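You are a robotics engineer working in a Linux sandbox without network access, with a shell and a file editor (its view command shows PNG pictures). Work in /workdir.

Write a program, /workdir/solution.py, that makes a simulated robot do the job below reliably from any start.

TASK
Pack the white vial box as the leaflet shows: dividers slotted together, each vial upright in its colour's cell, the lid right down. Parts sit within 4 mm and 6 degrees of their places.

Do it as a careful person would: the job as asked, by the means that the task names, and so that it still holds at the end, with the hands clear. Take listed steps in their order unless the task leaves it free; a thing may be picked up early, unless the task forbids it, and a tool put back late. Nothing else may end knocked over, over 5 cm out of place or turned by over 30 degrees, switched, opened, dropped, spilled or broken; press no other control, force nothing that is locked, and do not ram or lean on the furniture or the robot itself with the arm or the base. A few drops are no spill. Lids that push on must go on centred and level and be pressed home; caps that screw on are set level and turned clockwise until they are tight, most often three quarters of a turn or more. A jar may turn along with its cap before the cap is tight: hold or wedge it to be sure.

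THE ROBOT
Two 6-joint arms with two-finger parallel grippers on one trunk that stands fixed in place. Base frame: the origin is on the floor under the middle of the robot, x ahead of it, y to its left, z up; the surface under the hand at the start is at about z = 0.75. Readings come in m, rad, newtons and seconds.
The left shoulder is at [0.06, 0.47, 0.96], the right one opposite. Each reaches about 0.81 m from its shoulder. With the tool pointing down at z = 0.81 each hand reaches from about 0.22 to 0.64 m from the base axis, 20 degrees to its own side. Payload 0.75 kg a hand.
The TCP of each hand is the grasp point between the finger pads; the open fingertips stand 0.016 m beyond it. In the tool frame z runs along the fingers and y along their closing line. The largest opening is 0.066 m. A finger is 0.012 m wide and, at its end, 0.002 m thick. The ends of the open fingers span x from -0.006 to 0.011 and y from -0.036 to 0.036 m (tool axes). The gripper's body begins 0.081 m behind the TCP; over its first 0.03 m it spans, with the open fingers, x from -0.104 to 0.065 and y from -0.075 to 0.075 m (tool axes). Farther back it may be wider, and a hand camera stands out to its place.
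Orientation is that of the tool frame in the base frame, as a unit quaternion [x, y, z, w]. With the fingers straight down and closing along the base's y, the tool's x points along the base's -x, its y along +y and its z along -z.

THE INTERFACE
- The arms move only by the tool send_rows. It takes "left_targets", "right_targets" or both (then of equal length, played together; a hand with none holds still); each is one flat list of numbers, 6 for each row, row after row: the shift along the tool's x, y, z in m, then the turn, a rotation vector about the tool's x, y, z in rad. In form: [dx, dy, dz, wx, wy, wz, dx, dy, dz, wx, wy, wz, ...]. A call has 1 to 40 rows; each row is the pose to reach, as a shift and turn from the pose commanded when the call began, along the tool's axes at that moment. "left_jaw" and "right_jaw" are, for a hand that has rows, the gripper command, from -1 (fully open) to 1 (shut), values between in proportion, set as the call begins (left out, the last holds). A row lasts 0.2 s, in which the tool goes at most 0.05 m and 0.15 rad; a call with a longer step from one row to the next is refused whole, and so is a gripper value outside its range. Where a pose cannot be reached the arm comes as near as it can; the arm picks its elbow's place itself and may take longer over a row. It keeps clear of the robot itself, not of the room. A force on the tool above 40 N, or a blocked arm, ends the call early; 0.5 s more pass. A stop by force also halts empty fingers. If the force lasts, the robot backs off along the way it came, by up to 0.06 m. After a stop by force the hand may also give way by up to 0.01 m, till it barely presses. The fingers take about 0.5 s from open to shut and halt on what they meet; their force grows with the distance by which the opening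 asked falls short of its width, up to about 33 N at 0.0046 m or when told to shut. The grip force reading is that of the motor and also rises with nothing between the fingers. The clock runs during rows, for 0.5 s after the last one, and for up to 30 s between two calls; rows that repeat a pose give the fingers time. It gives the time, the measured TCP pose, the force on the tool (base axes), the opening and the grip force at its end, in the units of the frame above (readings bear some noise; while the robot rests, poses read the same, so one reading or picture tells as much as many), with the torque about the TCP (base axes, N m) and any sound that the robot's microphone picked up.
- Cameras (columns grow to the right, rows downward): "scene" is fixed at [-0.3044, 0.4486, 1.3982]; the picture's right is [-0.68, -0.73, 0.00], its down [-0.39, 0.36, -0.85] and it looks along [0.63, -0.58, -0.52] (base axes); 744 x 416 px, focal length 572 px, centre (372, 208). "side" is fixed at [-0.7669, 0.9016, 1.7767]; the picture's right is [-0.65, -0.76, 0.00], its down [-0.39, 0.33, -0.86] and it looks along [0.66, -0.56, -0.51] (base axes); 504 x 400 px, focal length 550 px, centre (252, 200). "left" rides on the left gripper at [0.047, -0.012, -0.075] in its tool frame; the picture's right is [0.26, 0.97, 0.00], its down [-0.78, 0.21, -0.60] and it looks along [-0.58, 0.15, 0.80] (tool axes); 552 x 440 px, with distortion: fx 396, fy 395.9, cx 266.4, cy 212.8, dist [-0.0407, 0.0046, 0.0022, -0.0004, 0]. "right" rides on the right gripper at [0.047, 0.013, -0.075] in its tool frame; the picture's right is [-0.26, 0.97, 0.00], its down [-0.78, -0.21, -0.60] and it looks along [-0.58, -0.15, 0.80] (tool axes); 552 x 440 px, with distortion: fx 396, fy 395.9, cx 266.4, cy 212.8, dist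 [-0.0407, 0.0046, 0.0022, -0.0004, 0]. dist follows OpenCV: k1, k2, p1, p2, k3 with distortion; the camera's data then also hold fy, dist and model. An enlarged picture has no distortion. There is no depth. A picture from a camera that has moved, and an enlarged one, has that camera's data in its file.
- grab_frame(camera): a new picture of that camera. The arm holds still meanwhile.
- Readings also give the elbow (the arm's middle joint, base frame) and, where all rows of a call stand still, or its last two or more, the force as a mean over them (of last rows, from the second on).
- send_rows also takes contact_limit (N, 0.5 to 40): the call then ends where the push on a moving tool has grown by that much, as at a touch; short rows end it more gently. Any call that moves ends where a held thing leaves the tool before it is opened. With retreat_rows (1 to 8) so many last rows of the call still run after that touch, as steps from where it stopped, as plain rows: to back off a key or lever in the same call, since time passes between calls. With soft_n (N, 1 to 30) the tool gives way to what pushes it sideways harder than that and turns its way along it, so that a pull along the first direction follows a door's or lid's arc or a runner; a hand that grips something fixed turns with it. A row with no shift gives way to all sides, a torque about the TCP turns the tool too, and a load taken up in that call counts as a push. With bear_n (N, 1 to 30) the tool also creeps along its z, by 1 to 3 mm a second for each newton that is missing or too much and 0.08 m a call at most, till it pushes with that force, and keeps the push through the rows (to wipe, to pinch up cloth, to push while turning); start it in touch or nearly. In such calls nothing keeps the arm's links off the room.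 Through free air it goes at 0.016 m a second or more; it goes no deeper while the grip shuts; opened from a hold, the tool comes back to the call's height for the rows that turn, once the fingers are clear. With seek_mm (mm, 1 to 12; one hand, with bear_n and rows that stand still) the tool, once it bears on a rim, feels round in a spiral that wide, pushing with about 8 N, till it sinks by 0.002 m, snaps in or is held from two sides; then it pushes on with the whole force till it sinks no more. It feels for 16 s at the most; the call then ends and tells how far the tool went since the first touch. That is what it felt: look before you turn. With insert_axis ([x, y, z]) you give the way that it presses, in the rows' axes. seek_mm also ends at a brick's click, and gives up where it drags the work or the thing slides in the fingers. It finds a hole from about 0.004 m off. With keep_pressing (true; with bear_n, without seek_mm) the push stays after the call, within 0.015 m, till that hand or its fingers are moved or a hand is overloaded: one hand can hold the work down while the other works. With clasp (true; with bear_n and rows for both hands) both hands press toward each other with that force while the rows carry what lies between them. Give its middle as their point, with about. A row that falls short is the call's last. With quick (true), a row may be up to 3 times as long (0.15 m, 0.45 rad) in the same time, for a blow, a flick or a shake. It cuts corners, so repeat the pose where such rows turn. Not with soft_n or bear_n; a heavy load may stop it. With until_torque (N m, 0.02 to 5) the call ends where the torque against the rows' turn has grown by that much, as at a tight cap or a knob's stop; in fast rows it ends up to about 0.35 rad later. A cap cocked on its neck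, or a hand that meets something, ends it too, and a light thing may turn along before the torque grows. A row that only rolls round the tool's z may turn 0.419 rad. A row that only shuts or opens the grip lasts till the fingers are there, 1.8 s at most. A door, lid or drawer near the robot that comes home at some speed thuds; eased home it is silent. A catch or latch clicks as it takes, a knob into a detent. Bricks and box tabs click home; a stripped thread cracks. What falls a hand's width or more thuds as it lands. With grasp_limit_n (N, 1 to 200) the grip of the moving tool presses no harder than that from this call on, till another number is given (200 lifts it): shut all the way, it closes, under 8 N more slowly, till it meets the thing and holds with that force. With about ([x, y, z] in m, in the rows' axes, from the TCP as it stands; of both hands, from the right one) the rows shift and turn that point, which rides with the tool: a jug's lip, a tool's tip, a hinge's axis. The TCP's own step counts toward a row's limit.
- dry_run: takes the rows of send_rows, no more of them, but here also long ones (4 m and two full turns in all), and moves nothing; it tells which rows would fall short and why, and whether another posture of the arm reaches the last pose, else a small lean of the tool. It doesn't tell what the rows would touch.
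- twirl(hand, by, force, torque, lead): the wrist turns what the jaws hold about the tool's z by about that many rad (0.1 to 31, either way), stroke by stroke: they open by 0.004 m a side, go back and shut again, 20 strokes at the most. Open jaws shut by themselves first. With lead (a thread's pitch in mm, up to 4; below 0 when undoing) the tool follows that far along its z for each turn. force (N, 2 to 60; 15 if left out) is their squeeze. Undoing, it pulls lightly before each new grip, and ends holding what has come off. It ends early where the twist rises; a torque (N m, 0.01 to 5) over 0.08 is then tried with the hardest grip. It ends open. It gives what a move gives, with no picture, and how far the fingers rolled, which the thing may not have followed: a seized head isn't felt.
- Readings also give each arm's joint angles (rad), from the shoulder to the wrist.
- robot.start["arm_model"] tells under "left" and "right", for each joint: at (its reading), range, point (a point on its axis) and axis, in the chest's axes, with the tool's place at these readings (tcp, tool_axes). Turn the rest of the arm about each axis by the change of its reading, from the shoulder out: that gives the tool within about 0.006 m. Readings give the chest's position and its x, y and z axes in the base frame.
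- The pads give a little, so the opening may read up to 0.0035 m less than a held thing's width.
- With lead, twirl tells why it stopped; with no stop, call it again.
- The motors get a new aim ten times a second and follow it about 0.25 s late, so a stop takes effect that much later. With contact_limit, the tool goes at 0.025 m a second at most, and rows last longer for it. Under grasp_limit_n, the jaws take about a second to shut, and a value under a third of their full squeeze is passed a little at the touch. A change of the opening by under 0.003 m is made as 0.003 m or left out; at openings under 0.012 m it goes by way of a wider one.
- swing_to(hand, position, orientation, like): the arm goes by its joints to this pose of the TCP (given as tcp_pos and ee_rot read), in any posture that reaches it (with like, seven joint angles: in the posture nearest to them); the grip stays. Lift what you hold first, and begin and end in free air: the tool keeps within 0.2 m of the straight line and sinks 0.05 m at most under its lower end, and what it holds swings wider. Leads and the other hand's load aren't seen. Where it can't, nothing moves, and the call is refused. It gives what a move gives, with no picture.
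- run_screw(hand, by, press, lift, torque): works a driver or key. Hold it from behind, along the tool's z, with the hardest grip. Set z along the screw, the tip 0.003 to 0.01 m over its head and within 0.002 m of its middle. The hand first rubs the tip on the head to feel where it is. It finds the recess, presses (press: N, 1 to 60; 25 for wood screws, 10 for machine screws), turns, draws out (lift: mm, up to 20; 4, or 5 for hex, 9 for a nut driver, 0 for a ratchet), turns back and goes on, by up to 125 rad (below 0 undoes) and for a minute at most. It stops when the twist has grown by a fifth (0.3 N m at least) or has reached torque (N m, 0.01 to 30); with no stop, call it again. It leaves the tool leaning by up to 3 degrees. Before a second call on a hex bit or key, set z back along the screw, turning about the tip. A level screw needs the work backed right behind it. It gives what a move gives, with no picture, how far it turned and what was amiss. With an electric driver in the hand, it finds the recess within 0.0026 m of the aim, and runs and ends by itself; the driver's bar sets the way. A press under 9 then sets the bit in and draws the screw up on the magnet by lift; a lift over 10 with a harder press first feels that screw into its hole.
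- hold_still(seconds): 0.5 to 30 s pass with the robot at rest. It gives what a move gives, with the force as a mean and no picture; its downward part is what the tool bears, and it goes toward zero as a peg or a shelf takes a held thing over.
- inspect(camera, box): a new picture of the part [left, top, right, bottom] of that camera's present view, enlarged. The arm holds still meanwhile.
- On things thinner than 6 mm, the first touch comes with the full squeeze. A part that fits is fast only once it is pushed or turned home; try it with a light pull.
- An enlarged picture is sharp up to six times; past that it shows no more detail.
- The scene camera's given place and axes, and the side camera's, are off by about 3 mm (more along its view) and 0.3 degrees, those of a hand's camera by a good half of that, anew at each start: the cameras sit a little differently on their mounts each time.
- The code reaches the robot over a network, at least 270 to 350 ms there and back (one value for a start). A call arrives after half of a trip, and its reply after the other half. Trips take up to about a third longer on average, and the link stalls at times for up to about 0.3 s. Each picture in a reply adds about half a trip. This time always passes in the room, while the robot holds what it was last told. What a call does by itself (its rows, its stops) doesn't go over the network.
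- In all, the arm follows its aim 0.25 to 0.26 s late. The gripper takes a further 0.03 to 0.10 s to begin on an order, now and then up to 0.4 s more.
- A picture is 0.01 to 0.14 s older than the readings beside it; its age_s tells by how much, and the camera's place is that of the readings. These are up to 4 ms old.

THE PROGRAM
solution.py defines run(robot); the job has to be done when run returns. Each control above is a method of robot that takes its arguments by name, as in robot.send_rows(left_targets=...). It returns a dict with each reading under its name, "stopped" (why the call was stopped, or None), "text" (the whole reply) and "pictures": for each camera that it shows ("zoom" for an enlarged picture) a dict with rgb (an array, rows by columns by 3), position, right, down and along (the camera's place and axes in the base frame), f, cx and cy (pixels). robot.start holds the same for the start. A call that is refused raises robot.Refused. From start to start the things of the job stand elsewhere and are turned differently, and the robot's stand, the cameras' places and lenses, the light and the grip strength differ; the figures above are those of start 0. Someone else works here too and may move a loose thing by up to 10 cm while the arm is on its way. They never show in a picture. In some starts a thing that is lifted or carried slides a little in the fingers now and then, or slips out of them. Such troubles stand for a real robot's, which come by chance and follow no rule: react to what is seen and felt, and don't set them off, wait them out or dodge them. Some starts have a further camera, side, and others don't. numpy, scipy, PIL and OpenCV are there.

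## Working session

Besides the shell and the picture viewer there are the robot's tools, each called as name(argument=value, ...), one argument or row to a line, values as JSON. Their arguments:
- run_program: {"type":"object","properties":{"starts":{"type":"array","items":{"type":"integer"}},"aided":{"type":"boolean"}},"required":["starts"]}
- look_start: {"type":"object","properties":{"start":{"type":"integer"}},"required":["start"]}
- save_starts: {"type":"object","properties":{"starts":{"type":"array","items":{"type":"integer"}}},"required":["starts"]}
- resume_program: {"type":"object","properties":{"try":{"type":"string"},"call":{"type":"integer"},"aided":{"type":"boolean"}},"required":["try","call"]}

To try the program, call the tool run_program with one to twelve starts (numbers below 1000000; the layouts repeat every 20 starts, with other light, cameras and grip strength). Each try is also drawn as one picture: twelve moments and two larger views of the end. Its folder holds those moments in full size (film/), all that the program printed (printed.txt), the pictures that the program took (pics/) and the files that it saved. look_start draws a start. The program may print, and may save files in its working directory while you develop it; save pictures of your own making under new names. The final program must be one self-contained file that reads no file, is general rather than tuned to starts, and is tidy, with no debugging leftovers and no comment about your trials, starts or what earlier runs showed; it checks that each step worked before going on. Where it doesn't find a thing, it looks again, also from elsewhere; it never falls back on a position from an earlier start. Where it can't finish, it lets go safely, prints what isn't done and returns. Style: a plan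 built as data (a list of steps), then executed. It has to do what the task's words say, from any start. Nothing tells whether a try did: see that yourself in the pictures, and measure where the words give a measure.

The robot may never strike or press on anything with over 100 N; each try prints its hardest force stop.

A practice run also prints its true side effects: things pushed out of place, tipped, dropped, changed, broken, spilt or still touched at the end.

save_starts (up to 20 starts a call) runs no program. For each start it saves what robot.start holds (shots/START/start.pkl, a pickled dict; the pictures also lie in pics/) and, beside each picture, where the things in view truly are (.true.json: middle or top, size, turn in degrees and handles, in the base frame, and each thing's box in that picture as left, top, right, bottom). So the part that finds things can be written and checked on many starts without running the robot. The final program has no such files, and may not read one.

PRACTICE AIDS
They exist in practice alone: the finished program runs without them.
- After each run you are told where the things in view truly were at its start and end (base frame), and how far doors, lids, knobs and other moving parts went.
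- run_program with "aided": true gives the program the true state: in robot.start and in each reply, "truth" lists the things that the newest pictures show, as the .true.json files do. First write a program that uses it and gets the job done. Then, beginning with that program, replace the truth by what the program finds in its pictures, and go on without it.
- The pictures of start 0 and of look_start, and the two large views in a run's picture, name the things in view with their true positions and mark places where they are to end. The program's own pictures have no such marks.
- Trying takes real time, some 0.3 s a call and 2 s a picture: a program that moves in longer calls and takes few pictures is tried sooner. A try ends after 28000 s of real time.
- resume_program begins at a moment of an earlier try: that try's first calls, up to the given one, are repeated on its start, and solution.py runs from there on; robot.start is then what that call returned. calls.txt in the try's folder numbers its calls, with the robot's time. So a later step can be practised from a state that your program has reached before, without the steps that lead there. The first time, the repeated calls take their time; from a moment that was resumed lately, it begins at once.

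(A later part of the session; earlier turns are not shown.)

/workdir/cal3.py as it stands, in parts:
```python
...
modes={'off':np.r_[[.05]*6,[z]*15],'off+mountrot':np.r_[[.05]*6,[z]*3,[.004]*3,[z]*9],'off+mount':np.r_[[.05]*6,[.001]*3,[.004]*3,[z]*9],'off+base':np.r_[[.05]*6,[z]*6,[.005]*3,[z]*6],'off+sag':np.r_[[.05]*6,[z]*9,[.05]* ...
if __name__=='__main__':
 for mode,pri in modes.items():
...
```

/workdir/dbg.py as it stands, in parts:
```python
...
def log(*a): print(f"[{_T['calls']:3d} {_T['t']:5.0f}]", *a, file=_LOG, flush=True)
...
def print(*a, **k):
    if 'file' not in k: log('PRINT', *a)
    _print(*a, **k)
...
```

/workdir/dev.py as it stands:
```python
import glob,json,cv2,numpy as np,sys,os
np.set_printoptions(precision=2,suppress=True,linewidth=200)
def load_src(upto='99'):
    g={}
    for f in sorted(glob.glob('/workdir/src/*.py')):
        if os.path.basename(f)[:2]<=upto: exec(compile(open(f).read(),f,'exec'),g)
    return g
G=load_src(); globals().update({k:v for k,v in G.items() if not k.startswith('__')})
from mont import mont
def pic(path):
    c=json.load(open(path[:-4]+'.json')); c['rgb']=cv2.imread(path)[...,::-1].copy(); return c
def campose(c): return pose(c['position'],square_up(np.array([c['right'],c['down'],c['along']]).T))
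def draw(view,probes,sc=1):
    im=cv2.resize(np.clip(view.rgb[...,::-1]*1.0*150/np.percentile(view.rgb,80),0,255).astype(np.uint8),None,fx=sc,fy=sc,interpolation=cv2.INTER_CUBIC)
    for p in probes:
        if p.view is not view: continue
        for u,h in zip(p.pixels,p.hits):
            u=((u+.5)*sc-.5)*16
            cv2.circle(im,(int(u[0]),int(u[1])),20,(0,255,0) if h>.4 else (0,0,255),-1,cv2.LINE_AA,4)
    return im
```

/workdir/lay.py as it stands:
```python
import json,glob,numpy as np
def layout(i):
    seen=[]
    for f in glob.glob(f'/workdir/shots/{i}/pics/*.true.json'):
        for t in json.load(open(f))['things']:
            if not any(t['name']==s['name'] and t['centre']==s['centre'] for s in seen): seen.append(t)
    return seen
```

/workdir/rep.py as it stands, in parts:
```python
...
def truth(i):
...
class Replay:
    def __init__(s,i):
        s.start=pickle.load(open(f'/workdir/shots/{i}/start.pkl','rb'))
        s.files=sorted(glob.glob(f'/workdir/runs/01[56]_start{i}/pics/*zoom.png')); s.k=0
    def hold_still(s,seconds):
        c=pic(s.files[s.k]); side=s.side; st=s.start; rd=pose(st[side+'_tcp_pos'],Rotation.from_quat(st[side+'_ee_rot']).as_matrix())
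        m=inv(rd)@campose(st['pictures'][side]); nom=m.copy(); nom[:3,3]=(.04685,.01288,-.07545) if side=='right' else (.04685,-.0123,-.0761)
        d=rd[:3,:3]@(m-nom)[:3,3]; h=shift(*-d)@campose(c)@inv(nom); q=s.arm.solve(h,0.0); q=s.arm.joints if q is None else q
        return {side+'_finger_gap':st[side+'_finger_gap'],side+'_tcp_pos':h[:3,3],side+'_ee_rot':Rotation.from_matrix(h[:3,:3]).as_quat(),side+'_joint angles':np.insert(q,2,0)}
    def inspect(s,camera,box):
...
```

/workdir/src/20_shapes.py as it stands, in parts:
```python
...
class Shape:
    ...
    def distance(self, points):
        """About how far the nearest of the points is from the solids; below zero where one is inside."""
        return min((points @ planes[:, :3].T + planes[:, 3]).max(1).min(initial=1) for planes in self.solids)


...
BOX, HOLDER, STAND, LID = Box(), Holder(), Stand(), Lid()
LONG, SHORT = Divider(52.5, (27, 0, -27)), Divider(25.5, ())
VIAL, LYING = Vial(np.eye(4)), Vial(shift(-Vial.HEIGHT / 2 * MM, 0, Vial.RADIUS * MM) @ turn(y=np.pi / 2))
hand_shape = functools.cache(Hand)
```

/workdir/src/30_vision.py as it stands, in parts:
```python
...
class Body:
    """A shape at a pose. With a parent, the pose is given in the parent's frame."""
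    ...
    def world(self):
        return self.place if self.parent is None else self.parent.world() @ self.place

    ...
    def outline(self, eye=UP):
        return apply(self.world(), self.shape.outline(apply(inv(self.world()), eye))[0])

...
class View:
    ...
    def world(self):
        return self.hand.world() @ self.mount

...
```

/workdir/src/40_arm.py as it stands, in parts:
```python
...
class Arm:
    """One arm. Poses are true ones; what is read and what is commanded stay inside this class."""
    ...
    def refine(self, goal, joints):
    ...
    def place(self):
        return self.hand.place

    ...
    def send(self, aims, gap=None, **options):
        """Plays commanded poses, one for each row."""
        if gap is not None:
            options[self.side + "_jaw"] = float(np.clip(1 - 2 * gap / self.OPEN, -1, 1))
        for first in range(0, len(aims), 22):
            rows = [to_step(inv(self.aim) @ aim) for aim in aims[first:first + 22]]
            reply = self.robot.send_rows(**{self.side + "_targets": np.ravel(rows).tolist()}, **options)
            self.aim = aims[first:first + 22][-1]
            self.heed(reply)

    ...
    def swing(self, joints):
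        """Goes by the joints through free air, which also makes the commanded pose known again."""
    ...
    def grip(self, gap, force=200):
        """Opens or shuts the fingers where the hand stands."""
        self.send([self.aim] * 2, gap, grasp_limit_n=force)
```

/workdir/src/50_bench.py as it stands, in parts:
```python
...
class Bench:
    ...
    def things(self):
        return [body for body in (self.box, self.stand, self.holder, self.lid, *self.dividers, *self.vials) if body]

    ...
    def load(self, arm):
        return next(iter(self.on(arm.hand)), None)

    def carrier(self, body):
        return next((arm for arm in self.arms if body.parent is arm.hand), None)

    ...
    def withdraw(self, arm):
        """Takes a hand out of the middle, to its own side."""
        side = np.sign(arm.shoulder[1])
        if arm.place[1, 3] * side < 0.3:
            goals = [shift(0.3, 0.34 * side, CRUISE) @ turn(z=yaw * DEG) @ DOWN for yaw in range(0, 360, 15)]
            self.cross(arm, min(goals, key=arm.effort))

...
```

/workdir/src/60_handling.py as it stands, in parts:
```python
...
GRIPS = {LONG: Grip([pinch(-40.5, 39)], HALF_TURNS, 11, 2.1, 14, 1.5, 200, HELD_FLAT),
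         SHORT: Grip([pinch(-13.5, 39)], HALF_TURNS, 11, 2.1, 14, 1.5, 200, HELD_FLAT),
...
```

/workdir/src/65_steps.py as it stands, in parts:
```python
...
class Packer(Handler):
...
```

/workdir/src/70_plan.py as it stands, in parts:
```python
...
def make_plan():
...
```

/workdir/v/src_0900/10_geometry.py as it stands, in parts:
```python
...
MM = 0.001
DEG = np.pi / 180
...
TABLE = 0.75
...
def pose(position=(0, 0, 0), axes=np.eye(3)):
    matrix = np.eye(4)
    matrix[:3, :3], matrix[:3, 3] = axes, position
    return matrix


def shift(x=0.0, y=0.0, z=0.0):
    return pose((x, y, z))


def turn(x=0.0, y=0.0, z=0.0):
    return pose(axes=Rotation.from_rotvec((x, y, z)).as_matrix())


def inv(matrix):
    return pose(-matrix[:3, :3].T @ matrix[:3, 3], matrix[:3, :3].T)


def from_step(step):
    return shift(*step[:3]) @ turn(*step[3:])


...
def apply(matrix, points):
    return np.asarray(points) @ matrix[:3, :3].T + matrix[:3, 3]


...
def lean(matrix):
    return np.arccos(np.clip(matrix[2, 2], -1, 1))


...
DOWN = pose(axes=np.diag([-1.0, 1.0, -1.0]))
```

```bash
    return shift(x * MM, 0, z * MM) @ turn(y=tilt * DEG) @ DOWN @ shift(*-TIPS)


@dataclasses.dataclass
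class Grip:
    """How a kind of thing is held. Lengths are in mm."""

    tools: list          # the tool's poses on it, the best one first
    turns: list          # turns about its axis that leave it the same
    depth: float         # how far the fingers reach down its sides
    width: float
    opening: float
    within: float        # how well the open fingers have to be centred
    force: float
    play: np.ndarray     # how far it may shift and turn between the pads


TILTS = (0, 12, -12, 24, -24)
GRIPS = {LONG: Grip([pinch(-40.5, 39)], HALF_TURNS, 11, 2.1, 14, 1.5, 200, HELD_FLAT),
         SHORT: Grip([pinch(-13.5, 39)], HALF_TURNS, 11, 2.1, 14, 1.5, 200, HELD_FLAT),
         VIAL: Grip([pinch(0, 68.5, tilt) for tilt in TILTS], ANY_TURNS, 9.5, 20.5, 36, 1.2, 200, HELD_ROUND),
         LYING: Grip([way @ pinch(0, 5, tilt) for tilt in TILTS for way in HALF_TURNS], NO_TURN,
                     17, 22.4, 40, 2, 200, HELD_FLAT),
         LID: Grip([pinch(0, 35, tilt) for tilt in TILTS], HALF_TURNS, 16, 61.8, 66, 0.7, 15, HELD_FLAT),
         BOX: Grip([way @ pinch(x, 41, tilt) for tilt in TILTS for x in (0, 30, -30) for way in HALF_TURNS], NO_TURN,
                   15, 56.2, 66, 1.5, 10, HELD_FLAT)}
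ASLANT = turn(z=np.pi) @ pinch(-3, 7.5, -45)    # on a lying vial, from its cap's end


def overhead(place):
    """The pose straight above a thing's place at which it passes over the others."""
    return shift(z=OVERHEAD - place[2, 3]) @ place


def clearance(points, body):
    """How far points lie beside a body."""
    local = apply(inv(levelled(body.world())), points)[..., :2]
    return np.linalg.norm(np.maximum(np.abs(local) - body.shape.span[1, :2], 0), axis=-1)


def holds(arm, body):
    return -4 < arm.gap / MM - GRIPS[body.shape].width < 2.5


class Handler(Bench):

    # looking closely

    def picture(self, arm, bodies):
        """A picture of what the hand leaves free of the bodies."""
        eye = (arm.place @ arm.mount)[:3, 3]
        points = np.concatenate([body.outline(eye) for body in bodies])
        return arm.look(points[~hidden(points, eye, arm.hand, 2 * MM)], 20)

    def fit_load(self, view):
        for body in self.on(view.arm.hand):
            fit([view], {body: pivoted(GRIPS[body.shape].play, apply(inv(body.place), PADS))}, tries=100)

    def observe(self, arm, body, doubts, seen=()):
        """Fits a thing and the hand's load to a close picture; if need be, to a wide one and a close one again."""
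        before = {other: other.place for other in doubts}
        for close in (True, False, True):
            view = self.picture(arm, [body, *self.on(arm.hand)]) if close else arm.look()
            self.fit_load(view)
            fit([view], {other: doubt * (1 if close or other.parent else 2.5) for other, doubt in doubts.items()},
                seen, self.around(body))
            if close and evidence(body) > 0.33 and (body.parent or weakest(body) > 0.3):
                return
            while before:
                other, other.place = before.popitem()
        self.miss(body)

    def sight_box(self, arm):
        self.box.place = levelled(self.box.place)
        doubts = {card: spread(0.3, 0.4, 0.5, 2 if card.shape is SHORT else 0.2)
                  for card in self.dividers if card.parent is self.box}
        self.observe(arm, self.box, {self.box: spread(2.5, 1, 0.3, 2), **doubts})

    def sight_vial(self, arm, vial):
        view = arm.look(vial.corners(), 45)
        top = apply(vial.world(), UP * VIAL.HEIGHT * MM)
        found = [point for colour, point in caps(view, top[2])
                 if colour == vial.colour and np.linalg.norm(point - top) < 15 * MM]
        if not found:
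            self.miss(vial)
        vial.place = vial.place @ shift(*(found[0] - top) @ vial.world()[:3, :3])
        fit([view], {vial: spread(1.5, 1, 0.7)}, hiding=self.around(vial))

    def sight(self, arm, body):
        """Finds the exact place of a thing under the hand."""
        if body is self.box:
            self.sight_box(arm)
        elif body.shape is VIAL:
            self.sight_vial(arm, body)
        elif body.parent is self.holder:
            self.holder.place = levelled(self.holder.place)
            doubts = {self.holder: spread(3, 1, 0.3, 1.5), body: spread((2, 0.3), 0.2, (1, 0.2), 0.4)}
            self.observe(arm, body, doubts, self.on(self.holder))
        else:
            self.observe(arm, body, {body: LYING_DOUBT if body.shape is LYING else spread(3, 2, 2, 2)})

    def clearness(self, arm, goal):
        """How much of the box's edges, in the direction that has the fewest, the camera would see from a pose."""
        eye, back = (goal @ arm.mount)[:3, 3], arm.place @ inv(goal)
        points, along, _ = BOX.outline(apply(inv(self.box.place), eye))
        points = apply(self.box.place, points)
        free = (np.abs(arm.pixels(points, goal) - arm.size / 2) < arm.size / 2 - 8).all(1)
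        for body in (arm.hand, *self.on(arm.hand)):
            free[free] = ~hidden(apply(back, points[free]), apply(back, eye), body, 2 * MM)
        for body in (self.box, *self.on(self.box)):
            free[free] = ~hidden(points[free], eye, body, -0.1 * MM)
        return (np.abs(along[free, :2]) > 1e-4).sum(0).min()

    # choosing how

    def easiest(self, arm, body, place=None, turns=None, tools=None):
        """The least effort with which an arm holds a thing at a place and above it; the turn and tool pose for that."""
        grip, place = GRIPS[body.shape], body.world() if place is None else place
        turns, tools = turns or grip.turns, tools or ([inv(body.place)] if body.parent is arm.hand else grip.tools)
        hand = hand_shape(grip.opening * MM)
        others = np.concatenate([other.outline() for other in self.things()
                                 if body not in chain(other) and not self.carrier(other)])
        others = others[np.linalg.norm(others - place[:3, 3], axis=1) < 0.25]
        best = np.inf, turns[0], tools[0]
        for tool in tools:
            cost = 1.7 * lean(tool @ DOWN) + 5 * np.linalg.norm(apply(tool, TIPS)[:2] - apply(tools[0], TIPS)[:2])
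            for way in turns if cost < best[0] else ():
                room = hand.distance(apply(inv(place @ way @ tool), others)) / MM
                effort = cost + 0.12 * max(6 - room, 0) if room > -2.5 else np.inf
                if effort < best[0]:
                    effort += arm.effort(overhead(place @ way) @ tool, place @ way @ tool)
                    best = min(best, (effort, way, tool), key=lambda option: option[0])
        return best

    def free_points(self, least):
        """The points of the table that have that much room about them, and how much each has."""
        points = grid_points(shift(0.34, 0, TABLE), 12 * MM, 85).reshape(-1, 3)
        points = points[np.abs(points[:, 0] - 0.34) < 0.125]
        room = np.min([clearance(points, body) for body in self.things() if not self.carrier(body)], axis=0)
        return points[room > least], room[room > least]

    # moving things

    def descend(self, arm, goals, point):
        """Glides through the goals; tells how far it stays above the last, or above one where it is held up."""
        for goal in goals:
            short = -arm.glide(goal, point)[2]
            if short > 3.5 * MM:
                break
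        return short + goal[2, 3] - goals[-1][2, 3]

    def hover(self, arm, body, tools=None):
        """Brings the open hand over a thing and looks at it; tells the tool's pose for taking it."""
        effort, way, tool = self.easiest(arm, body, tools=tools)
        if effort == np.inf:
            raise Trouble(f"the {arm.side} hand cannot get at {body}")
        body.place = body.place @ way
        goal = body.world() @ tool
        self.travel(arm, goal @ shift(z=(OVERHEAD - apply(goal, TIPS)[2]) / goal[2, 2]), arm.OPEN)
        self.sight(arm, body)
        return tool

    def grasp(self, arm, body, tools=None):
        grip, tool = GRIPS[body.shape], self.hover(arm, body, tools)
        above, halfway, goal = (body.world() @ shift(z=height * MM) @ tool
                                for height in (grip.depth + 3, grip.depth / 2, 0))
        arm.settle(above, TIPS, grip.within * MM, gap=grip.opening * MM)
        if self.descend(arm, [halfway, goal], TIPS) > 3.5 * MM:
            raise Trouble(f"the fingers came down on {body} or on something beside it")
        arm.grip(0, grip.force)
        if not holds(arm, body):
            raise Trouble(f"the fingers missed {body}")
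        offset = to_step(inv(body.world()) @ arm.place @ inv(tool)) * (1, 0, 1, 0, 1, 0)
        body.home = body.parent, body.place
        body.parent, body.place = arm.hand, inv(from_step(offset) @ tool)

    def pick(self, arm, body, tools=None):
        self.grasp(arm, body, tools)
        arm.move(shift(z=25 * MM) @ arm.place, pace=0.006)
        self.rise(arm)
        self.check_hold(arm)

    def check_hold(self, arm):
        if not holds(arm, self.load(arm)):
            raise Trouble(f"{self.load(arm)} has slipped out of the fingers")

    def bring(self, arm, seat, turns, offsets):
        """Carries the load over its seat in the box and looks at both; tells that seat, turned the easiest way."""
        body, options = self.load(arm), []
        for way in turns:
            effort = self.easiest(arm, body, self.box.place @ seat, [way])[0]
            for offset in offsets if effort < np.inf else ():
                goal = overhead(self.box.place @ offset @ seat @ way) @ inv(body.place)
                if arm.effort(goal) < effort + 1:
                    options.append((effort + 15 / (self.clearness(arm, goal) + 5), way, goal))
        if not options:
            raise Trouble("the box is out of reach")
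        _, way, goal = min(options, key=lambda option: option[0])
        self.travel(arm, goal)
        self.check_hold(arm)
        self.sight_box(arm)
        return seat @ way

    def put(self, arm, place, parent=None):
        """Carries the load to a place outside the box, lowers it until it stands and lets go."""
        body = self.load(arm)
        self.travel(arm, overhead(place) @ inv(body.place))
        self.check_hold(arm)
        self.fit_load(self.picture(arm, [body]))
        goal, foot = place @ inv(body.place), body.place[:3, 3]
        arm.settle(shift(z=22 * MM) @ goal, foot, (0.8 if parent else 2.5) * MM)
        if self.descend(arm, [shift(z=height * MM) @ goal for height in (12, 4, -1)], foot) > 5 * MM:
            raise Trouble(f"{body} came down on something")
        self.release(arm, parent)
        if parent is None:
            body.place = levelled(body.place, place[2, 3])

    def release(self, arm, parent=None):
        body = self.load(arm)
        self.check_hold(arm)
        body.attach(parent)
        arm.grip(min((GRIPS[body.shape].width + 11) * MM, arm.OPEN))
        arm.move(shift(z=(GRIPS[body.shape].depth + 12) * MM) @ arm.place, pace=0.006)
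        self.rise(arm)

    def put_back(self, arm):
        parent, place = self.load(arm).home
        self.put(arm, place if parent is None else parent.world() @ place, parent)

    def put_within_reach(self, arm):
        """Stands the load on the bare table, where the right hand can take it from above."""
        body, (points, room) = self.load(arm), self.free_points(GRIPS[self.load(arm).shape].width * MM + 4 * MM)
        own, right = (np.linalg.norm((points - one.shoulder)[:, :2], axis=1) for one in (arm, self.right))
        cost = (np.maximum(0.05 - room, 0) + np.maximum(own - 0.52, 0) + 2 * np.maximum(right - 0.52, 0)
                + 0.05 * np.linalg.norm(points - (0.28, -0.05, TABLE), axis=1))

        def spots():
            for k in np.argsort(cost)[:400:4]:
                effort, way, _ = self.easiest(arm, body, shift(*points[k]), ANY_TURNS)
                yield 1.7 * lean(body.place @ DOWN) - effort - 20 * (cost[k] - cost.min()), shift(*points[k]) @ way
        spot = best_of(spots(), -np.inf, -1.2)
        if spot is None:
            raise Trouble(f"there is no free place for {body}")
        self.put(arm, spot)

    def free_hands(self):
        """Brings the hands up, and notes what they have lost."""
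        for arm in self.arms:
            body = self.load(arm)
            if body and not holds(arm, body):
                body.attach(None)
                self.astray.append(body)
                if body in self.dividers:
                    body.parent, body.place = body.home
            if not self.load(arm) and arm.gap < arm.OPEN - 3 * MM:
                arm.grip(min(arm.gap + 8 * MM, arm.OPEN))
            self.rise(arm)
EOF
cat > src/65_steps.py <<'EOF'


# ---------------------------------------------------------------- the steps of the job

CELLS = np.array([(27 * column - 40.5, y, BOX.FLOOR) for column in range(4) for y in (13.5, -13.5)]) * MM
EASY_REACH = 0.535     # from the shoulder; within it the hand can be steered finely at any height over the box


class Packer(Handler):

    def recover(self):
        self.free_hands()
        self.find_astray()
        if self.vials:
            self.draw_box_near()

    # the box

    def way_for_box(self):
        """The shortest free shift along the table that brings all the cells within the right arm's easy reach."""
        def stretch(way):
            return np.linalg.norm((apply(box.world(), CELLS) + way - self.right.shoulder)[:, :2], axis=1).max()

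        box = self.box
        if stretch(0) < EASY_REACH:
            return np.zeros(3)
        rim = box.outline()[::4]
        others = [body for body in self.on(None) if body is not box]
        least = [min(clearance(rim, body).min() - 2 * MM, 18 * MM) for body in others]
        ways = [np.array([x, y, 0]) / 100 for x in range(-22, 6) for y in range(-22, 6)]
        ways.sort(key=lambda way: np.linalg.norm(way) + 10 * max(stretch(way) - EASY_REACH + 12 * MM, 0))
        return next(way for way in ways if rim[:, 0].min() + way[0] > min(0.22, rim[:, 0].min() - MM) and all(
            clearance(rim + way * np.linspace(0, 1, 12)[:, None, None], body).min() >= room
            for body, room in zip(others, least)))

    def draw_box_near(self):
        box, arm = self.box, self.carrier(self.box)
        if arm is None:
            if np.linalg.norm(self.way_for_box()) < 12 * MM:
                return
            arm = self.right
            if self.load(arm):
                self.put_back(arm)
            self.grasp(arm, box)
        place = shift(*self.way_for_box()) @ levelled(box.world())
        arm.move(*(shift(z=5 * MM) @ goal @ inv(box.place) for goal in (levelled(box.world()), place)), pace=0.008)
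        arm.move(shift(z=-2 * MM) @ place @ inv(box.place), pace=0.002)
        self.release(arm)
        self.sight_box(arm)

    def occupant(self, shape, seat):
        return next((body for body in self.on(self.box) if body.shape is shape
                     and np.linalg.norm((body.place - seat)[:2, 3]) < 8 * MM), None)

    def check_seat(self, body, seat):
        """A thing that is not in its seat counts as loose again."""
        if np.linalg.norm((body.place - seat)[:3, 3]) > 3.5 * MM or lean(body.place) > 5 * DEG:
            body.attach(None)
            raise Trouble(f"{body} is not right in its place")
        body.place = seat @ turn(z=heading(inv(seat) @ body.place))

    # the dividers

    def set_divider(self, shape, seat):
        arm, card = self.right, self.occupant(shape, seat)
        if card is None:
            if not self.load(arm):
                self.pick(arm, min((card for card in self.dividers if card.shape is shape and card.parent is not self.box),
                                   key=lambda card: (card.parent is self.holder, self.easiest(arm, card)[0])))
            card, turned = self.load(arm), self.bring(arm, seat, HALF_TURNS, NO_TURN)
            self.enter(arm, card, turned)
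            self.release(arm, self.box)
            card.place = turned
        self.travel(arm, self.over_box(), arm.OPEN)
        self.observe(arm, card, {self.box: spread(2.5, 1, 0.3, 2), card: spread(0.7, 2, 1.5, 1.5)}, self.on(self.box))
        self.check_seat(card, seat)

    def over_box(self):
        """A pose from which the right hand's camera sees into the box."""
        goals = [shift(*self.box.place[:2, 3], OVERHEAD + 0.04) @ way @ DOWN @ shift(0.015) for way in ANY_TURNS]
        return min(goals, key=self.right.effort)

    def enter(self, arm, card, seat):
        """Dips one corner into the box, slides it to the wall, levels the card and lowers it."""
        half, held, frame = card.shape.half, inv(card.place), self.box.place @ seat
        inward = frame[:3, 0] @ unit((arm.shoulder - frame[:3, 3]) * (1, 1, 0))
        end, slope, rim = np.copysign(1, inward), 0.5 - 0.15 * abs(inward), (BOX.TOP - BOX.FLOOR) * MM
        corner, foot = apply(card.place, (end * half, 0, 0)), card.place[:3, 3]

        def dipped(depth):
            return (frame @ shift(end * (half - 1.8 * MM + slope * depth), 0, rim - depth)
                    @ turn(y=end * 4 * MM / half) @ shift(-end * half) @ held)

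        arm.settle(dipped(-3 * MM), corner, 1 * MM, end * frame[:3, 0])
        if self.descend(arm, [dipped(11 * MM)], corner) > 3.5 * MM:
            raise Trouble("the divider came down on the rim")
        pushed = apply(inv(frame), card.world()[:3, 3])[0]
        self.box.place = shift(*frame[:3, 0] * pushed) @ self.box.place
        stages = [self.box.place @ seat @ shift(z=height * MM) @ held for height in (41, 32, 20, 10, 1)]
        arm.move(*stages[:2], pace=0.003)
        short = self.descend(arm, stages[2:], foot)
        if short > 2.5 * MM:
            raise Trouble(f"the divider sticks {short / MM:.0f} mm above its place")

    # the vials

    def pack_vial(self, colour, seat):
        arm, vial = self.right, self.occupant(VIAL, seat)
        if vial is None:
            vial = self.fetch_vial(colour)
            offsets = [shift(x * MM, y * MM) for x, y in ((0, 0), (15, 15), (15, -15), (-15, 15), (-15, -15))]
            turned = self.bring(arm, seat, DIAGONALS, offsets)
            goal, foot = self.box.place @ turned @ inv(vial.place), vial.place[:3, 3]
            arm.settle(shift(z=80 * MM) @ goal, foot)
            short = self.descend(arm, [shift(z=height * MM) @ goal for height in (68, 57, 44, 30, 15, 2)], foot)
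            if short > 3.5 * MM:
                raise Trouble(f"the vial sticks {short / MM:.0f} mm above its place")
            self.release(arm, self.box)
            vial.place = turned
        self.travel(arm, self.over_box(), arm.OPEN)
        self.sight_box(arm)
        self.sight_vial(arm, vial)
        self.check_seat(vial, seat)

    def fetch_vial(self, colour):
        """Gets a vial upright into the right hand, if need be by way of the table and the left hand."""
        for _ in range(6):
            vial = self.load(self.right) or self.load(self.left) or self.take_vial(colour)
            arm = self.carrier(vial)
            if vial.shape is LYING:
                self.turn_upright(arm, vial)
            if arm is self.right and lean(vial.place @ DOWN) < 9 * DEG:
                return vial
            self.put_within_reach(arm)
        raise Trouble(f"the right hand cannot get an upright hold on a {colour} vial")

    def take_vial(self, colour):
        options = [(self.easiest(arm, vial)[0] + 0.9 * (arm is self.left), arm, vial)
                   for arm in self.arms for vial in self.on(None) if vial.colour == colour]
        if not options:
            raise Trouble(f"there is no {colour} vial left")
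        effort, arm, vial = min(options, key=lambda option: option[0])
        if effort == np.inf:
            self.miss(vial)
        self.pick(arm, vial)
        return vial

    def turn_upright(self, arm, vial):
        """Lays a lying vial down with its cap toward the shoulder and takes it aslant, so that a roll stands it up."""
        def spots():
            points = self.free_points(0.06)[0]
            for point in sorted(points[::5], key=lambda point: np.linalg.norm(point - vial.middle())):
                facing = shift(*point) @ turn(z=np.arctan2(*(arm.shoulder - point)[1::-1]))
                for spot in (facing @ turn(z=yaw * DEG) for yaw in (20, -20)):
                    yield -sum(self.easiest(arm, vial, spot, tools=tools)[0] for tools in (None, [ASLANT])), spot

        if lean(vial.place @ DOWN) < 35 * DEG:
            spot = best_of(spots(), -np.inf, -2.2)
            if spot is None:
                raise Trouble("there is no room to stand the vial up")
            self.put(arm, spot)
            self.pick(arm, vial, [ASLANT])
        vial.shape, vial.place = VIAL, vial.place @ LYING.foot
        arm.move(shift(z=0.06) @ arm.place)

    # the lid

    def close_box(self, seat):
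        arm = self.right
        if not self.occupant(LID, seat):
            self.fetch_lid(arm)
            side = -np.sign(self.box.place[0, 1])
            offsets = [shift(x * MM, side * y * MM) for x in range(-60, 61, 30) for y in (80, 105, 130)]
            turned = self.bring(arm, seat, HALF_TURNS, offsets)
            goal, foot = self.box.place @ turned @ inv(self.lid.place), self.lid.place[:3, 3]
            arm.move(shift(z=75 * MM) @ goal)
            arm.settle(shift(z=50 * MM) @ goal, foot)
            short = self.descend(arm, [shift(z=height * MM) @ goal for height in (38, 27, 15, 7, 1)], foot)
            if short > 17 * MM:
                raise Trouble(f"the lid sticks {short / MM:.0f} mm above its place")
            self.release(arm, self.box)
        self.press_lid(arm, seat)
        for view in self.circle(arm, self.box, 1, []):
            fit([view], {self.box: spread(2.5, 1, 0.3, 2), self.lid: spread(0.7, 2, 1.5, 0.7)})
        if evidence(self.lid) < 0.3:
            self.miss(self.lid)
        self.check_seat(self.lid, seat)

    def fetch_lid(self, arm):
        """Gets the lid into the hand; if that can only take it leaning, by way of a nearer place."""
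        for _ in range(2):
            if not self.load(arm):
                self.pick(arm, self.lid)
            if self.easiest(arm, self.lid, self.box.place @ shift(z=BOX.SHOULDER * MM))[0] < np.inf:
                return
            self.put_within_reach(arm)
        raise Trouble("the lid cannot be brought to the box")

    def press_lid(self, arm, seat):
        """Presses the middle of the lid with the shut fingers, and feels how high it stays."""
        turned = seat @ turn(z=heading(inv(seat) @ self.lid.place))
        goal = self.box.place @ turned @ self.easiest(arm, self.lid, tools=[pinch(0, LID.TOP)])[1] @ pinch(0, LID.TOP)
        high = max(self.lid.place[2, 3] - seat[2, 3], 0)
        self.travel(arm, shift(z=high + 24 * MM) @ goal, 0)
        heights = np.r_[np.arange(high + 12 * MM, 0, -8 * MM), -5 * MM]
        short = self.descend(arm, [shift(z=height) @ goal for height in heights], TIPS) - 5 * MM
        self.lid.place = shift(z=max(short, 0)) @ turned
        arm.move(shift(z=20 * MM) @ arm.place, pace=0.01)

    def clear_away(self):
        """Puts down what the hands hold, and takes them out of the way."""
        for arm in self.arms:
            if self.load(arm):
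                self.put_within_reach(arm)
            self.withdraw(arm)
EOF
cat > src/70_plan.py <<'EOF'


# ---------------------------------------------------------------- the plan

ATTEMPTS = 8


def make_plan():
    """Each step is a name, the packer's method for it and that method's arguments."""
    plan = [(f"find the {name}", Packer.search, (find,)) for name, find in (
        ("box", Packer.calibrate_right), ("vial stand", Packer.calibrate_left), ("dividers", Packer.find_holder),
        ("lid", Packer.find_lid), ("vials", Packer.find_vials))]
    plan += [("draw the box near", Packer.draw_box_near, ()),
             ("long divider", Packer.set_divider, (LONG, shift(z=BOX.FLOOR * MM)))]
    plan += [(f"short divider {k + 1}", Packer.set_divider, (SHORT, shift(x * MM, 0, BOX.FLOOR * MM) @ turn(z=np.pi / 2)))
             for k, x in enumerate((0, -27, 27))]
    plan += [(f"{colour} vial {k + 1}", Packer.pack_vial, (colour, shift(*CELLS[2 * column + k])))
             for column, colour in enumerate(HUES) for k in range(2)]
    return plan + [("lid", Packer.close_box, (shift(z=BOX.SHOULDER * MM),)), ("hands clear", Packer.clear_away, ())]


def carry_out(packer, name, action, arguments):
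    """Tries a step until it has worked, putting things in order after each failure."""
    for attempt in range(ATTEMPTS):
        try:
            if attempt:
                packer.recover()
            action(packer, *arguments)
            return True
        except Trouble as trouble:
            print(f"{name}: {trouble}")
    return False


def run(robot):
    packer, plan = Packer(robot), make_plan()
    for done, step in enumerate(plan):
        if not carry_out(packer, *step):
            packer.astray.clear()
            carry_out(packer, *plan[-1])
            print("Not done:", ", ".join(name for name, _, _ in plan[done:]))
            return
    print("The box is packed.")
EOF
python3 - <<'EOF'
p='/workdir/src/30_vision.py'; s=open(p).read()
s=s.replace('''        self.hits, self.samples, self.variance = np.zeros(3), np.zeros(3), np.eye(6)
''','''        self.home = parent, self.place
        self.hits, self.samples, self.variance = np.zeros(3), np.zeros(3), np.eye(6)
''')
open(p,'w').write(s)
p='/workdir/src/40_arm.py'; s=open(p).read()
s=s.replace('''        self.take(self.robot.hold_still(seconds=0.7))
''','''        self.take(self.robot.hold_still(seconds=0.7))
''')
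open(p,'w').write(s)
EOF
cat > dbg.py <<'EOF'
# ---- development only: logs and overlays
import pickle, time, traceback
np.set_printoptions(precision=1, suppress=True, linewidth=200)
_LOG = open('log.txt', 'w'); _S = np.diag(spread(1, 1, 1, 1)); _N = [0]; _T = {'t': 0, 'calls': 0, 'packer': None, 'quiet': 0, 'pics': 0}
def log(*a): print(f"[{_T['calls']:3d} {_T['t']:5.0f}]", *a, file=_LOG, flush=True)
_NAMES = {BOX: 'box', HOLDER: 'holder', STAND: 'stand', LID: 'lid', VIAL: 'vial', LONG: 'long', SHORT: 'short', LYING: 'lying'}
def _draw(view, probes):
    if not hasattr(view, '_im'):
        _N[0] += 1; view._n = _N[0]
        view._im = np.clip(view.rgb[..., ::-1] * 170. / np.percentile(view.rgb, 90), 0, 255).astype(np.uint8).copy()
        self = _T['packer']
        state = [(_NAMES[b.shape], b.world(), b.colour, 'hand' if self.carrier(b) else _NAMES.get(b.parent and b.parent.shape), None) for b in self.things()]
        view._state = dict(state=state, hand=view.hand.place, mount=view.mount, gap=view.arm.gap, f=view.f, centre=view.centre, call=_T['calls'])
        pickle.dump(view._state, open(f'o{view._n:02d}.pkl', 'wb'))
    for p in probes:
        if p.view is view:
            for u, h in zip(p.pixels * 16, p.hits):
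                cv2.circle(view._im, (int(u[0]), int(u[1])), 22, (0, 255, 0) if h > .4 else (0, 0, 255), -1, cv2.LINE_AA, 4)
    cv2.imwrite(f'o{view._n:02d}.jpg', view._im)
_fit = fit
def fit(views, doubts, *a, **k):
    before = {b: b.place.copy() for b in doubts}
    if _T['quiet'] or not _T['packer']: return _fit(views, doubts, *a, **k)
    _draw(views[0], [])
    probes = _fit(views, doubts, *a, **k); _draw(views[0], probes)
    for b in doubts:
        held = _T['packer'].carrier(b)
        log(f'  o{views[0]._n:02d}', views[0].arm.side[0], _NAMES[b.shape], 'HELD' * bool(held), to_step(inv(before[b]) @ b.place) / _S, f'ev {evidence(b):.2f} weak {weakest(b):.2f} n', b.samples.round().astype(int))
    return probes
_search = Bench.search
def _s(self, find, last=None):
    _T['quiet'] += 1; log('SEARCH', find.__name__)
    try: _search(self, find, last)
    finally: _T['quiet'] -= 1
    if last or find.__name__ == 'find_vials':
        for b in self.things(): log('    ', _NAMES[b.shape], b.colour, (b.world()[:3, 3] * 1000), round(heading(b.world()) / DEG), round(evidence(b), 2))
Bench.search = _s
_glide = Arm.glide
def glide(self, goal, point=(0, 0, 0), *a, **k):
    m = _glide(self, goal, point, *a, **k)
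    log('  glide z', round(apply(self.place, point)[2] * 1000 - 750, 1), 'miss', m / MM, 'rot', to_step(inv(self.place) @ goal)[3:] / DEG, 'F', np.array(_T['last'][self.side + '_ft_force'])); return m
Arm.glide = glide
_grip = Arm.grip
def grip(self, gap, *a, **k):
    _grip(self, gap, *a, **k); log('  grip', self.side[0], round(gap * 1000, 1), '->', round(self.gap * 1000, 2), _T['last'][self.side + '_grasp_force'])
Arm.grip = grip
_move = Arm.move
def move(self, *goals, **k):
    _move(self, *goals, **k); log('  move', self.side[0], (goals[-1][:3, 3] * 1000).round(), 'lean', round(lean(goals[-1] @ DOWN) / DEG), 'miss', (goals[-1] - self.place)[:3, 3] / MM, to_step(inv(self.place) @ goals[-1])[3:] / DEG, 'gap', round(self.gap * 1000, 2))
Arm.move = move
_cs = Packer.check_seat
def check_seat(self, body, seat):
    log('SEAT', _NAMES[body.shape], (body.place - seat)[:3, 3] / MM, 'lean', round(lean(body.place) / DEG, 1), f'ev {evidence(body):.2f}'); _cs(self, body, seat)
Packer.check_seat = check_seat
class _Spy:
    def __init__(s, r): s.r = r; s.start = r.start; s.Refused = r.Refused
    def __getattr__(s, n):
        def call(**k):
            r = getattr(s.r, n)(**k); _T['calls'] += 1; _T['t'] = r.get('time_s', _T['t'])
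            if 'left_ft_force' in r: _T['last'] = r
            if r.get('stopped'): log('STOPPED', r['stopped'])
            for line in r['text'].splitlines():
                if any(w in line.lower() for w in ('sound', 'click', 'thud', 'heard')): log('SOUND', line[:200])
            return r
        return call
_run = run; _print = print
def print(*a, **k):
    if 'file' not in k: log('PRINT', *a)
    _print(*a, **k)
_co = carry_out
def carry_out(packer, name, *a):
    _T['packer'] = packer; log('====', name); return _co(packer, name, *a)
def run(robot):
    try: _run(_Spy(robot))
    except Exception: log('CRASH', traceback.format_exc()); raise
    log('cpu', time.process_time())
EOF
python3 build.py dbg.py && python3 -c "import ast;ast.parse(open('/workdir/solution.py').read())" && echo ok
```

```text
ok
```

```bash
cd /workdir && cat > mock.py <<'EOF'
# ideal robot, no vision: checks planning on the 20 layouts. usage: mock.py [-v] layouts
from rep import *
import time
G['Arm'].SAG=np.zeros(6); G['Arm'].FRICTION=np.zeros(6)
G['Arm'].find_mount=lambda s,g:g
V='-v' in sys.argv
class Mock:
    Refused=RuntimeError
    def __init__(s,i): s.start=pickle.load(open(f'/workdir/shots/{i}/start.pkl','rb')); s.calls=0; s.worst={}; s.notes=[]
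    def reply(s,side,p,gap):
        a=getattr(s.P,side); q=a.refine(p,a.joints) if not hasattr(s,'q') else s.q
        if hasattr(s,'q'): del s.q
        assert q is not None; s.calls+=1
        return {'stopped':None,side+'_finger_gap':gap,side+'_tcp_pos':p[:3,3],side+'_ee_rot':Rotation.from_matrix(p[:3,:3]).as_quat(),side+'_joint angles':np.insert(q,2,0)}
    def swing_to(s,hand,position,orientation,like):
        s.q=np.array(like)[Arm.MOTORS]; return s.reply(hand,pose(position,Rotation.from_quat(orientation).as_matrix()),getattr(s.P,hand).gap)
    def send_rows(s,**k):
        side='left' if 'left_targets' in k else 'right'; a=getattr(s.P,side); rows=np.reshape(k[side+'_targets'],(-1,6)); gap=a.gap; q=a.joints
        if side+'_jaw' in k:
            gap=(1-k[side+'_jaw'])/2*.066
            if gap==0 and 'grasp_limit_n' in k: gap=GRIPS[s.target.shape].width*MM
        h=hand_shape(round(gap,4)); others=[(b,b.outline()) for b in s.P.things() if not s.P.carrier(b)]
        for r in rows:
            p=a.aim@from_step(r); q=a.refine(p,q)
            low=apply(p,h.vertices)[:,2].min()-TABLE
            if low<3*MM: s.notes.append(f'table {low*1000:.0f}')
            for b,o in others:
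                d=h.distance(apply(inv(p),o))/MM
                if d<0.5 and b is not s.target: s.worst[(s.step,str(b))]=min(d,s.worst.get((s.step,str(b)),9))
        s.q=q; return s.reply(side,a.aim@from_step(rows[-1]),gap)
def good(*b,**k): pass
def setup(i):
    r=Mock(i); P=r.P=Packer(r); T=truth(i)
    P.box,P.stand,P.holder,P.lid=(Body(sh,T[n]) for sh,n in ((BOX,'box'),(STAND,'stand'),(HOLDER,'holder'),(LID,'lid')))
    P.dividers=[Body(LONG if h>20 else SHORT,shift(x*MM,y*MM,.005),P.holder) for x,y,h in HOLDER.SEATS]
    P.vials=[Body(VIAL,shift(*c[:2],c[2]-.039),colour=n) if c[2]>.78 else Body(LYING,shift(*c[:2],.75)@turn(z=8*DEG),colour=n) for n,c in T['vials']]
    for a in P.arms: a.swing(a.joints); P.withdraw(a) if a is P.left else 0
    P.observe=P.sight_vial=P.fit_load=P.picture=good; P.circle=lambda *a:[]; P.lid.hits=P.lid.samples=np.ones(3)*99
    r.target=None; g=P.grasp
    def grasp(arm,body,tools=None):
        r.target=body; g(arm,body,tools); r.log.append(f'{arm.side[0]}{lean(arm.place@DOWN)/DEG:.0f}')
        if V: print('   grasp',arm.side,body,(body.world()[:3,3]*1000).round(),'lean',round(lean(arm.place@DOWN)/DEG),'q',arm.joints)
    P.grasp=grasp; return r,P
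if __name__=='__main__':
  for i in [int(a) for a in sys.argv[1:] if a!='-v']:
    r,P=setup(i); t=time.time(); out=[]; b0=P.box.place.copy()
    for name,action,args in make_plan()[5:]:
        r.step=name; r.log=[]
        if V: print(name)
        try: action(P,*args)
        except Trouble as e: out.append(f'FAIL {name}: {e}'); break
        out.append('>'.join(r.log))
    print(i,f'{time.time()-t:.0f}s',r.calls,'box',((P.box.place-b0)[:2,3]*1000).round(),' '.join(out),{k:round(v,1) for k,v in r.worst.items()},set(r.notes) or '',flush=True)
EOF
python3 mock.py 0 19
```

```text
0 6s 179 box [-6. -6.]  r0 r0 r0 r0 FAIL red vial 1: the right hand does not come to rest at its place {} 
19 5s 179 box [-8. -4.]  r0 r0 r0 r0 FAIL red vial 1: the right hand does not come to rest at its place {} 
```

```bash
cd /workdir && ls && wc -l src/* mock.py dbg.py && cat mock.py
```

```text
base.py
boxposes.pkl
build.py
cal1.pkl
cal1.py
cal2.py
cal3.py
dbg.py
dev.py
geo2.py
geo3.py
geo_box.py
geofit.py
kin.py
lay.py
mock.py
mont.py
ob.py
par.sh
pics
rep.py
runs
shots
solution.py
src
start0
t.py
t2.py
t3.py
t4.py
t5.py
t6.py
t7.py
t8.py
v
x1.py
x2.py
x3.py
x4.py
x5.py
   89 src/10_geometry.py
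  228 src/20_shapes.py
  222 src/30_vision.py
  167 src/35_finding.py
  252 src/40_arm.py
   61 src/45_calibration.py
  232 src/50_bench.py
  269 src/60_handling.py
  215 src/65_steps.py
   43 src/70_plan.py
   53 mock.py
   76 dbg.py
 1907 total
# ideal robot, no vision: checks planning on the 20 layouts. usage: mock.py [-v] layouts
from rep import *
import time
G['Arm'].SAG=np.zeros(6); G['Arm'].FRICTION=np.zeros(6)
G['Arm'].find_mount=lambda s,g:g
V='-v' in sys.argv
class Mock:
    Refused=RuntimeError
    def __init__(s,i): s.start=pickle.load(open(f'/workdir/shots/{i}/start.pkl','rb')); s.calls=0; s.worst={}; s.notes=[]
    def reply(s,side,p,gap):
        a=getattr(s.P,side); q=a.refine(p,a.joints) if not hasattr(s,'q') else s.q
        if hasattr(s,'q'): del s.q
        assert q is not None; s.calls+=1
        return {'stopped':None,side+'_finger_gap':gap,side+'_tcp_pos':p[:3,3],side+'_ee_rot':Rotation.from_matrix(p[:3,:3]).as_quat(),side+'_joint angles':np.insert(q,2,0)}
    def swing_to(s,hand,position,orientation,like):
        s.q=np.array(like)[Arm.MOTORS]; return s.reply(hand,pose(position,Rotation.from_quat(orientation).as_matrix()),getattr(s.P,hand).gap)
    def send_rows(s,**k):
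        side='left' if 'left_targets' in k else 'right'; a=getattr(s.P,side); rows=np.reshape(k[side+'_targets'],(-1,6)); gap=a.gap; q=a.joints
        if side+'_jaw' in k:
            gap=(1-k[side+'_jaw'])/2*.066
            if gap==0 and 'grasp_limit_n' in k: gap=GRIPS[s.target.shape].width*MM
        h=hand_shape(round(gap,4)); others=[(b,b.outline()) for b in s.P.things() if not s.P.carrier(b)]
        for r in rows:
            p=a.aim@from_step(r); q=a.refine(p,q)
            low=apply(p,h.vertices)[:,2].min()-TABLE
            if low<3*MM: s.notes.append(f'table {low*1000:.0f}')
            for b,o in others:
                d=h.distance(apply(inv(p),o))/MM
                if d<0.5 and b is not s.target: s.worst[(s.step,str(b))]=min(d,s.worst.get((s.step,str(b)),9))
        s.q=q; return s.reply(side,a.aim@from_step(rows[-1]),gap)
def good(*b,**k): pass
def setup(i):
    r=Mock(i); P=r.P=Packer(r); T=truth(i)
    P.box,P.stand,P.holder,P.lid=(Body(sh,T[n]) for sh,n in ((BOX,'box'),(STAND,'stand'),(HOLDER,'holder'),(LID,'lid')))
    P.dividers=[Body(LONG if h>20 else SHORT,shift(x*MM,y*MM,.005),P.holder) for x,y,h in HOLDER.SEATS]
    P.vials=[Body(VIAL,shift(*c[:2],c[2]-.039),colour=n) if c[2]>.78 else Body(LYING,shift(*c[:2],.75)@turn(z=8*DEG),colour=n) for n,c in T['vials']]
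    for a in P.arms: a.swing(a.joints); P.withdraw(a) if a is P.left else 0
    P.observe=P.sight_vial=P.fit_load=P.picture=good; P.circle=lambda *a:[]; P.lid.hits=P.lid.samples=np.ones(3)*99
    r.target=None; g=P.grasp
    def grasp(arm,body,tools=None):
        r.target=body; g(arm,body,tools); r.log.append(f'{arm.side[0]}{lean(arm.place@DOWN)/DEG:.0f}')
        if V: print('   grasp',arm.side,body,(body.world()[:3,3]*1000).round(),'lean',round(lean(arm.place@DOWN)/DEG),'q',arm.joints)
    P.grasp=grasp; return r,P
if __name__=='__main__':
  for i in [int(a) for a in sys.argv[1:] if a!='-v']:
    r,P=setup(i); t=time.time(); out=[]; b0=P.box.place.copy()
    for name,action,args in make_plan()[5:]:
        r.step=name; r.log=[]
        if V: print(name)
        try: action(P,*args)
        except Trouble as e: out.append(f'FAIL {name}: {e}'); break
        out.append('>'.join(r.log))
    print(i,f'{time.time()-t:.0f}s',r.calls,'box',((P.box.place-b0)[:2,3]*1000).round(),' '.join(out),{k:round(v,1) for k,v in r.worst.items()},set(r.notes) or '',flush=True)
```

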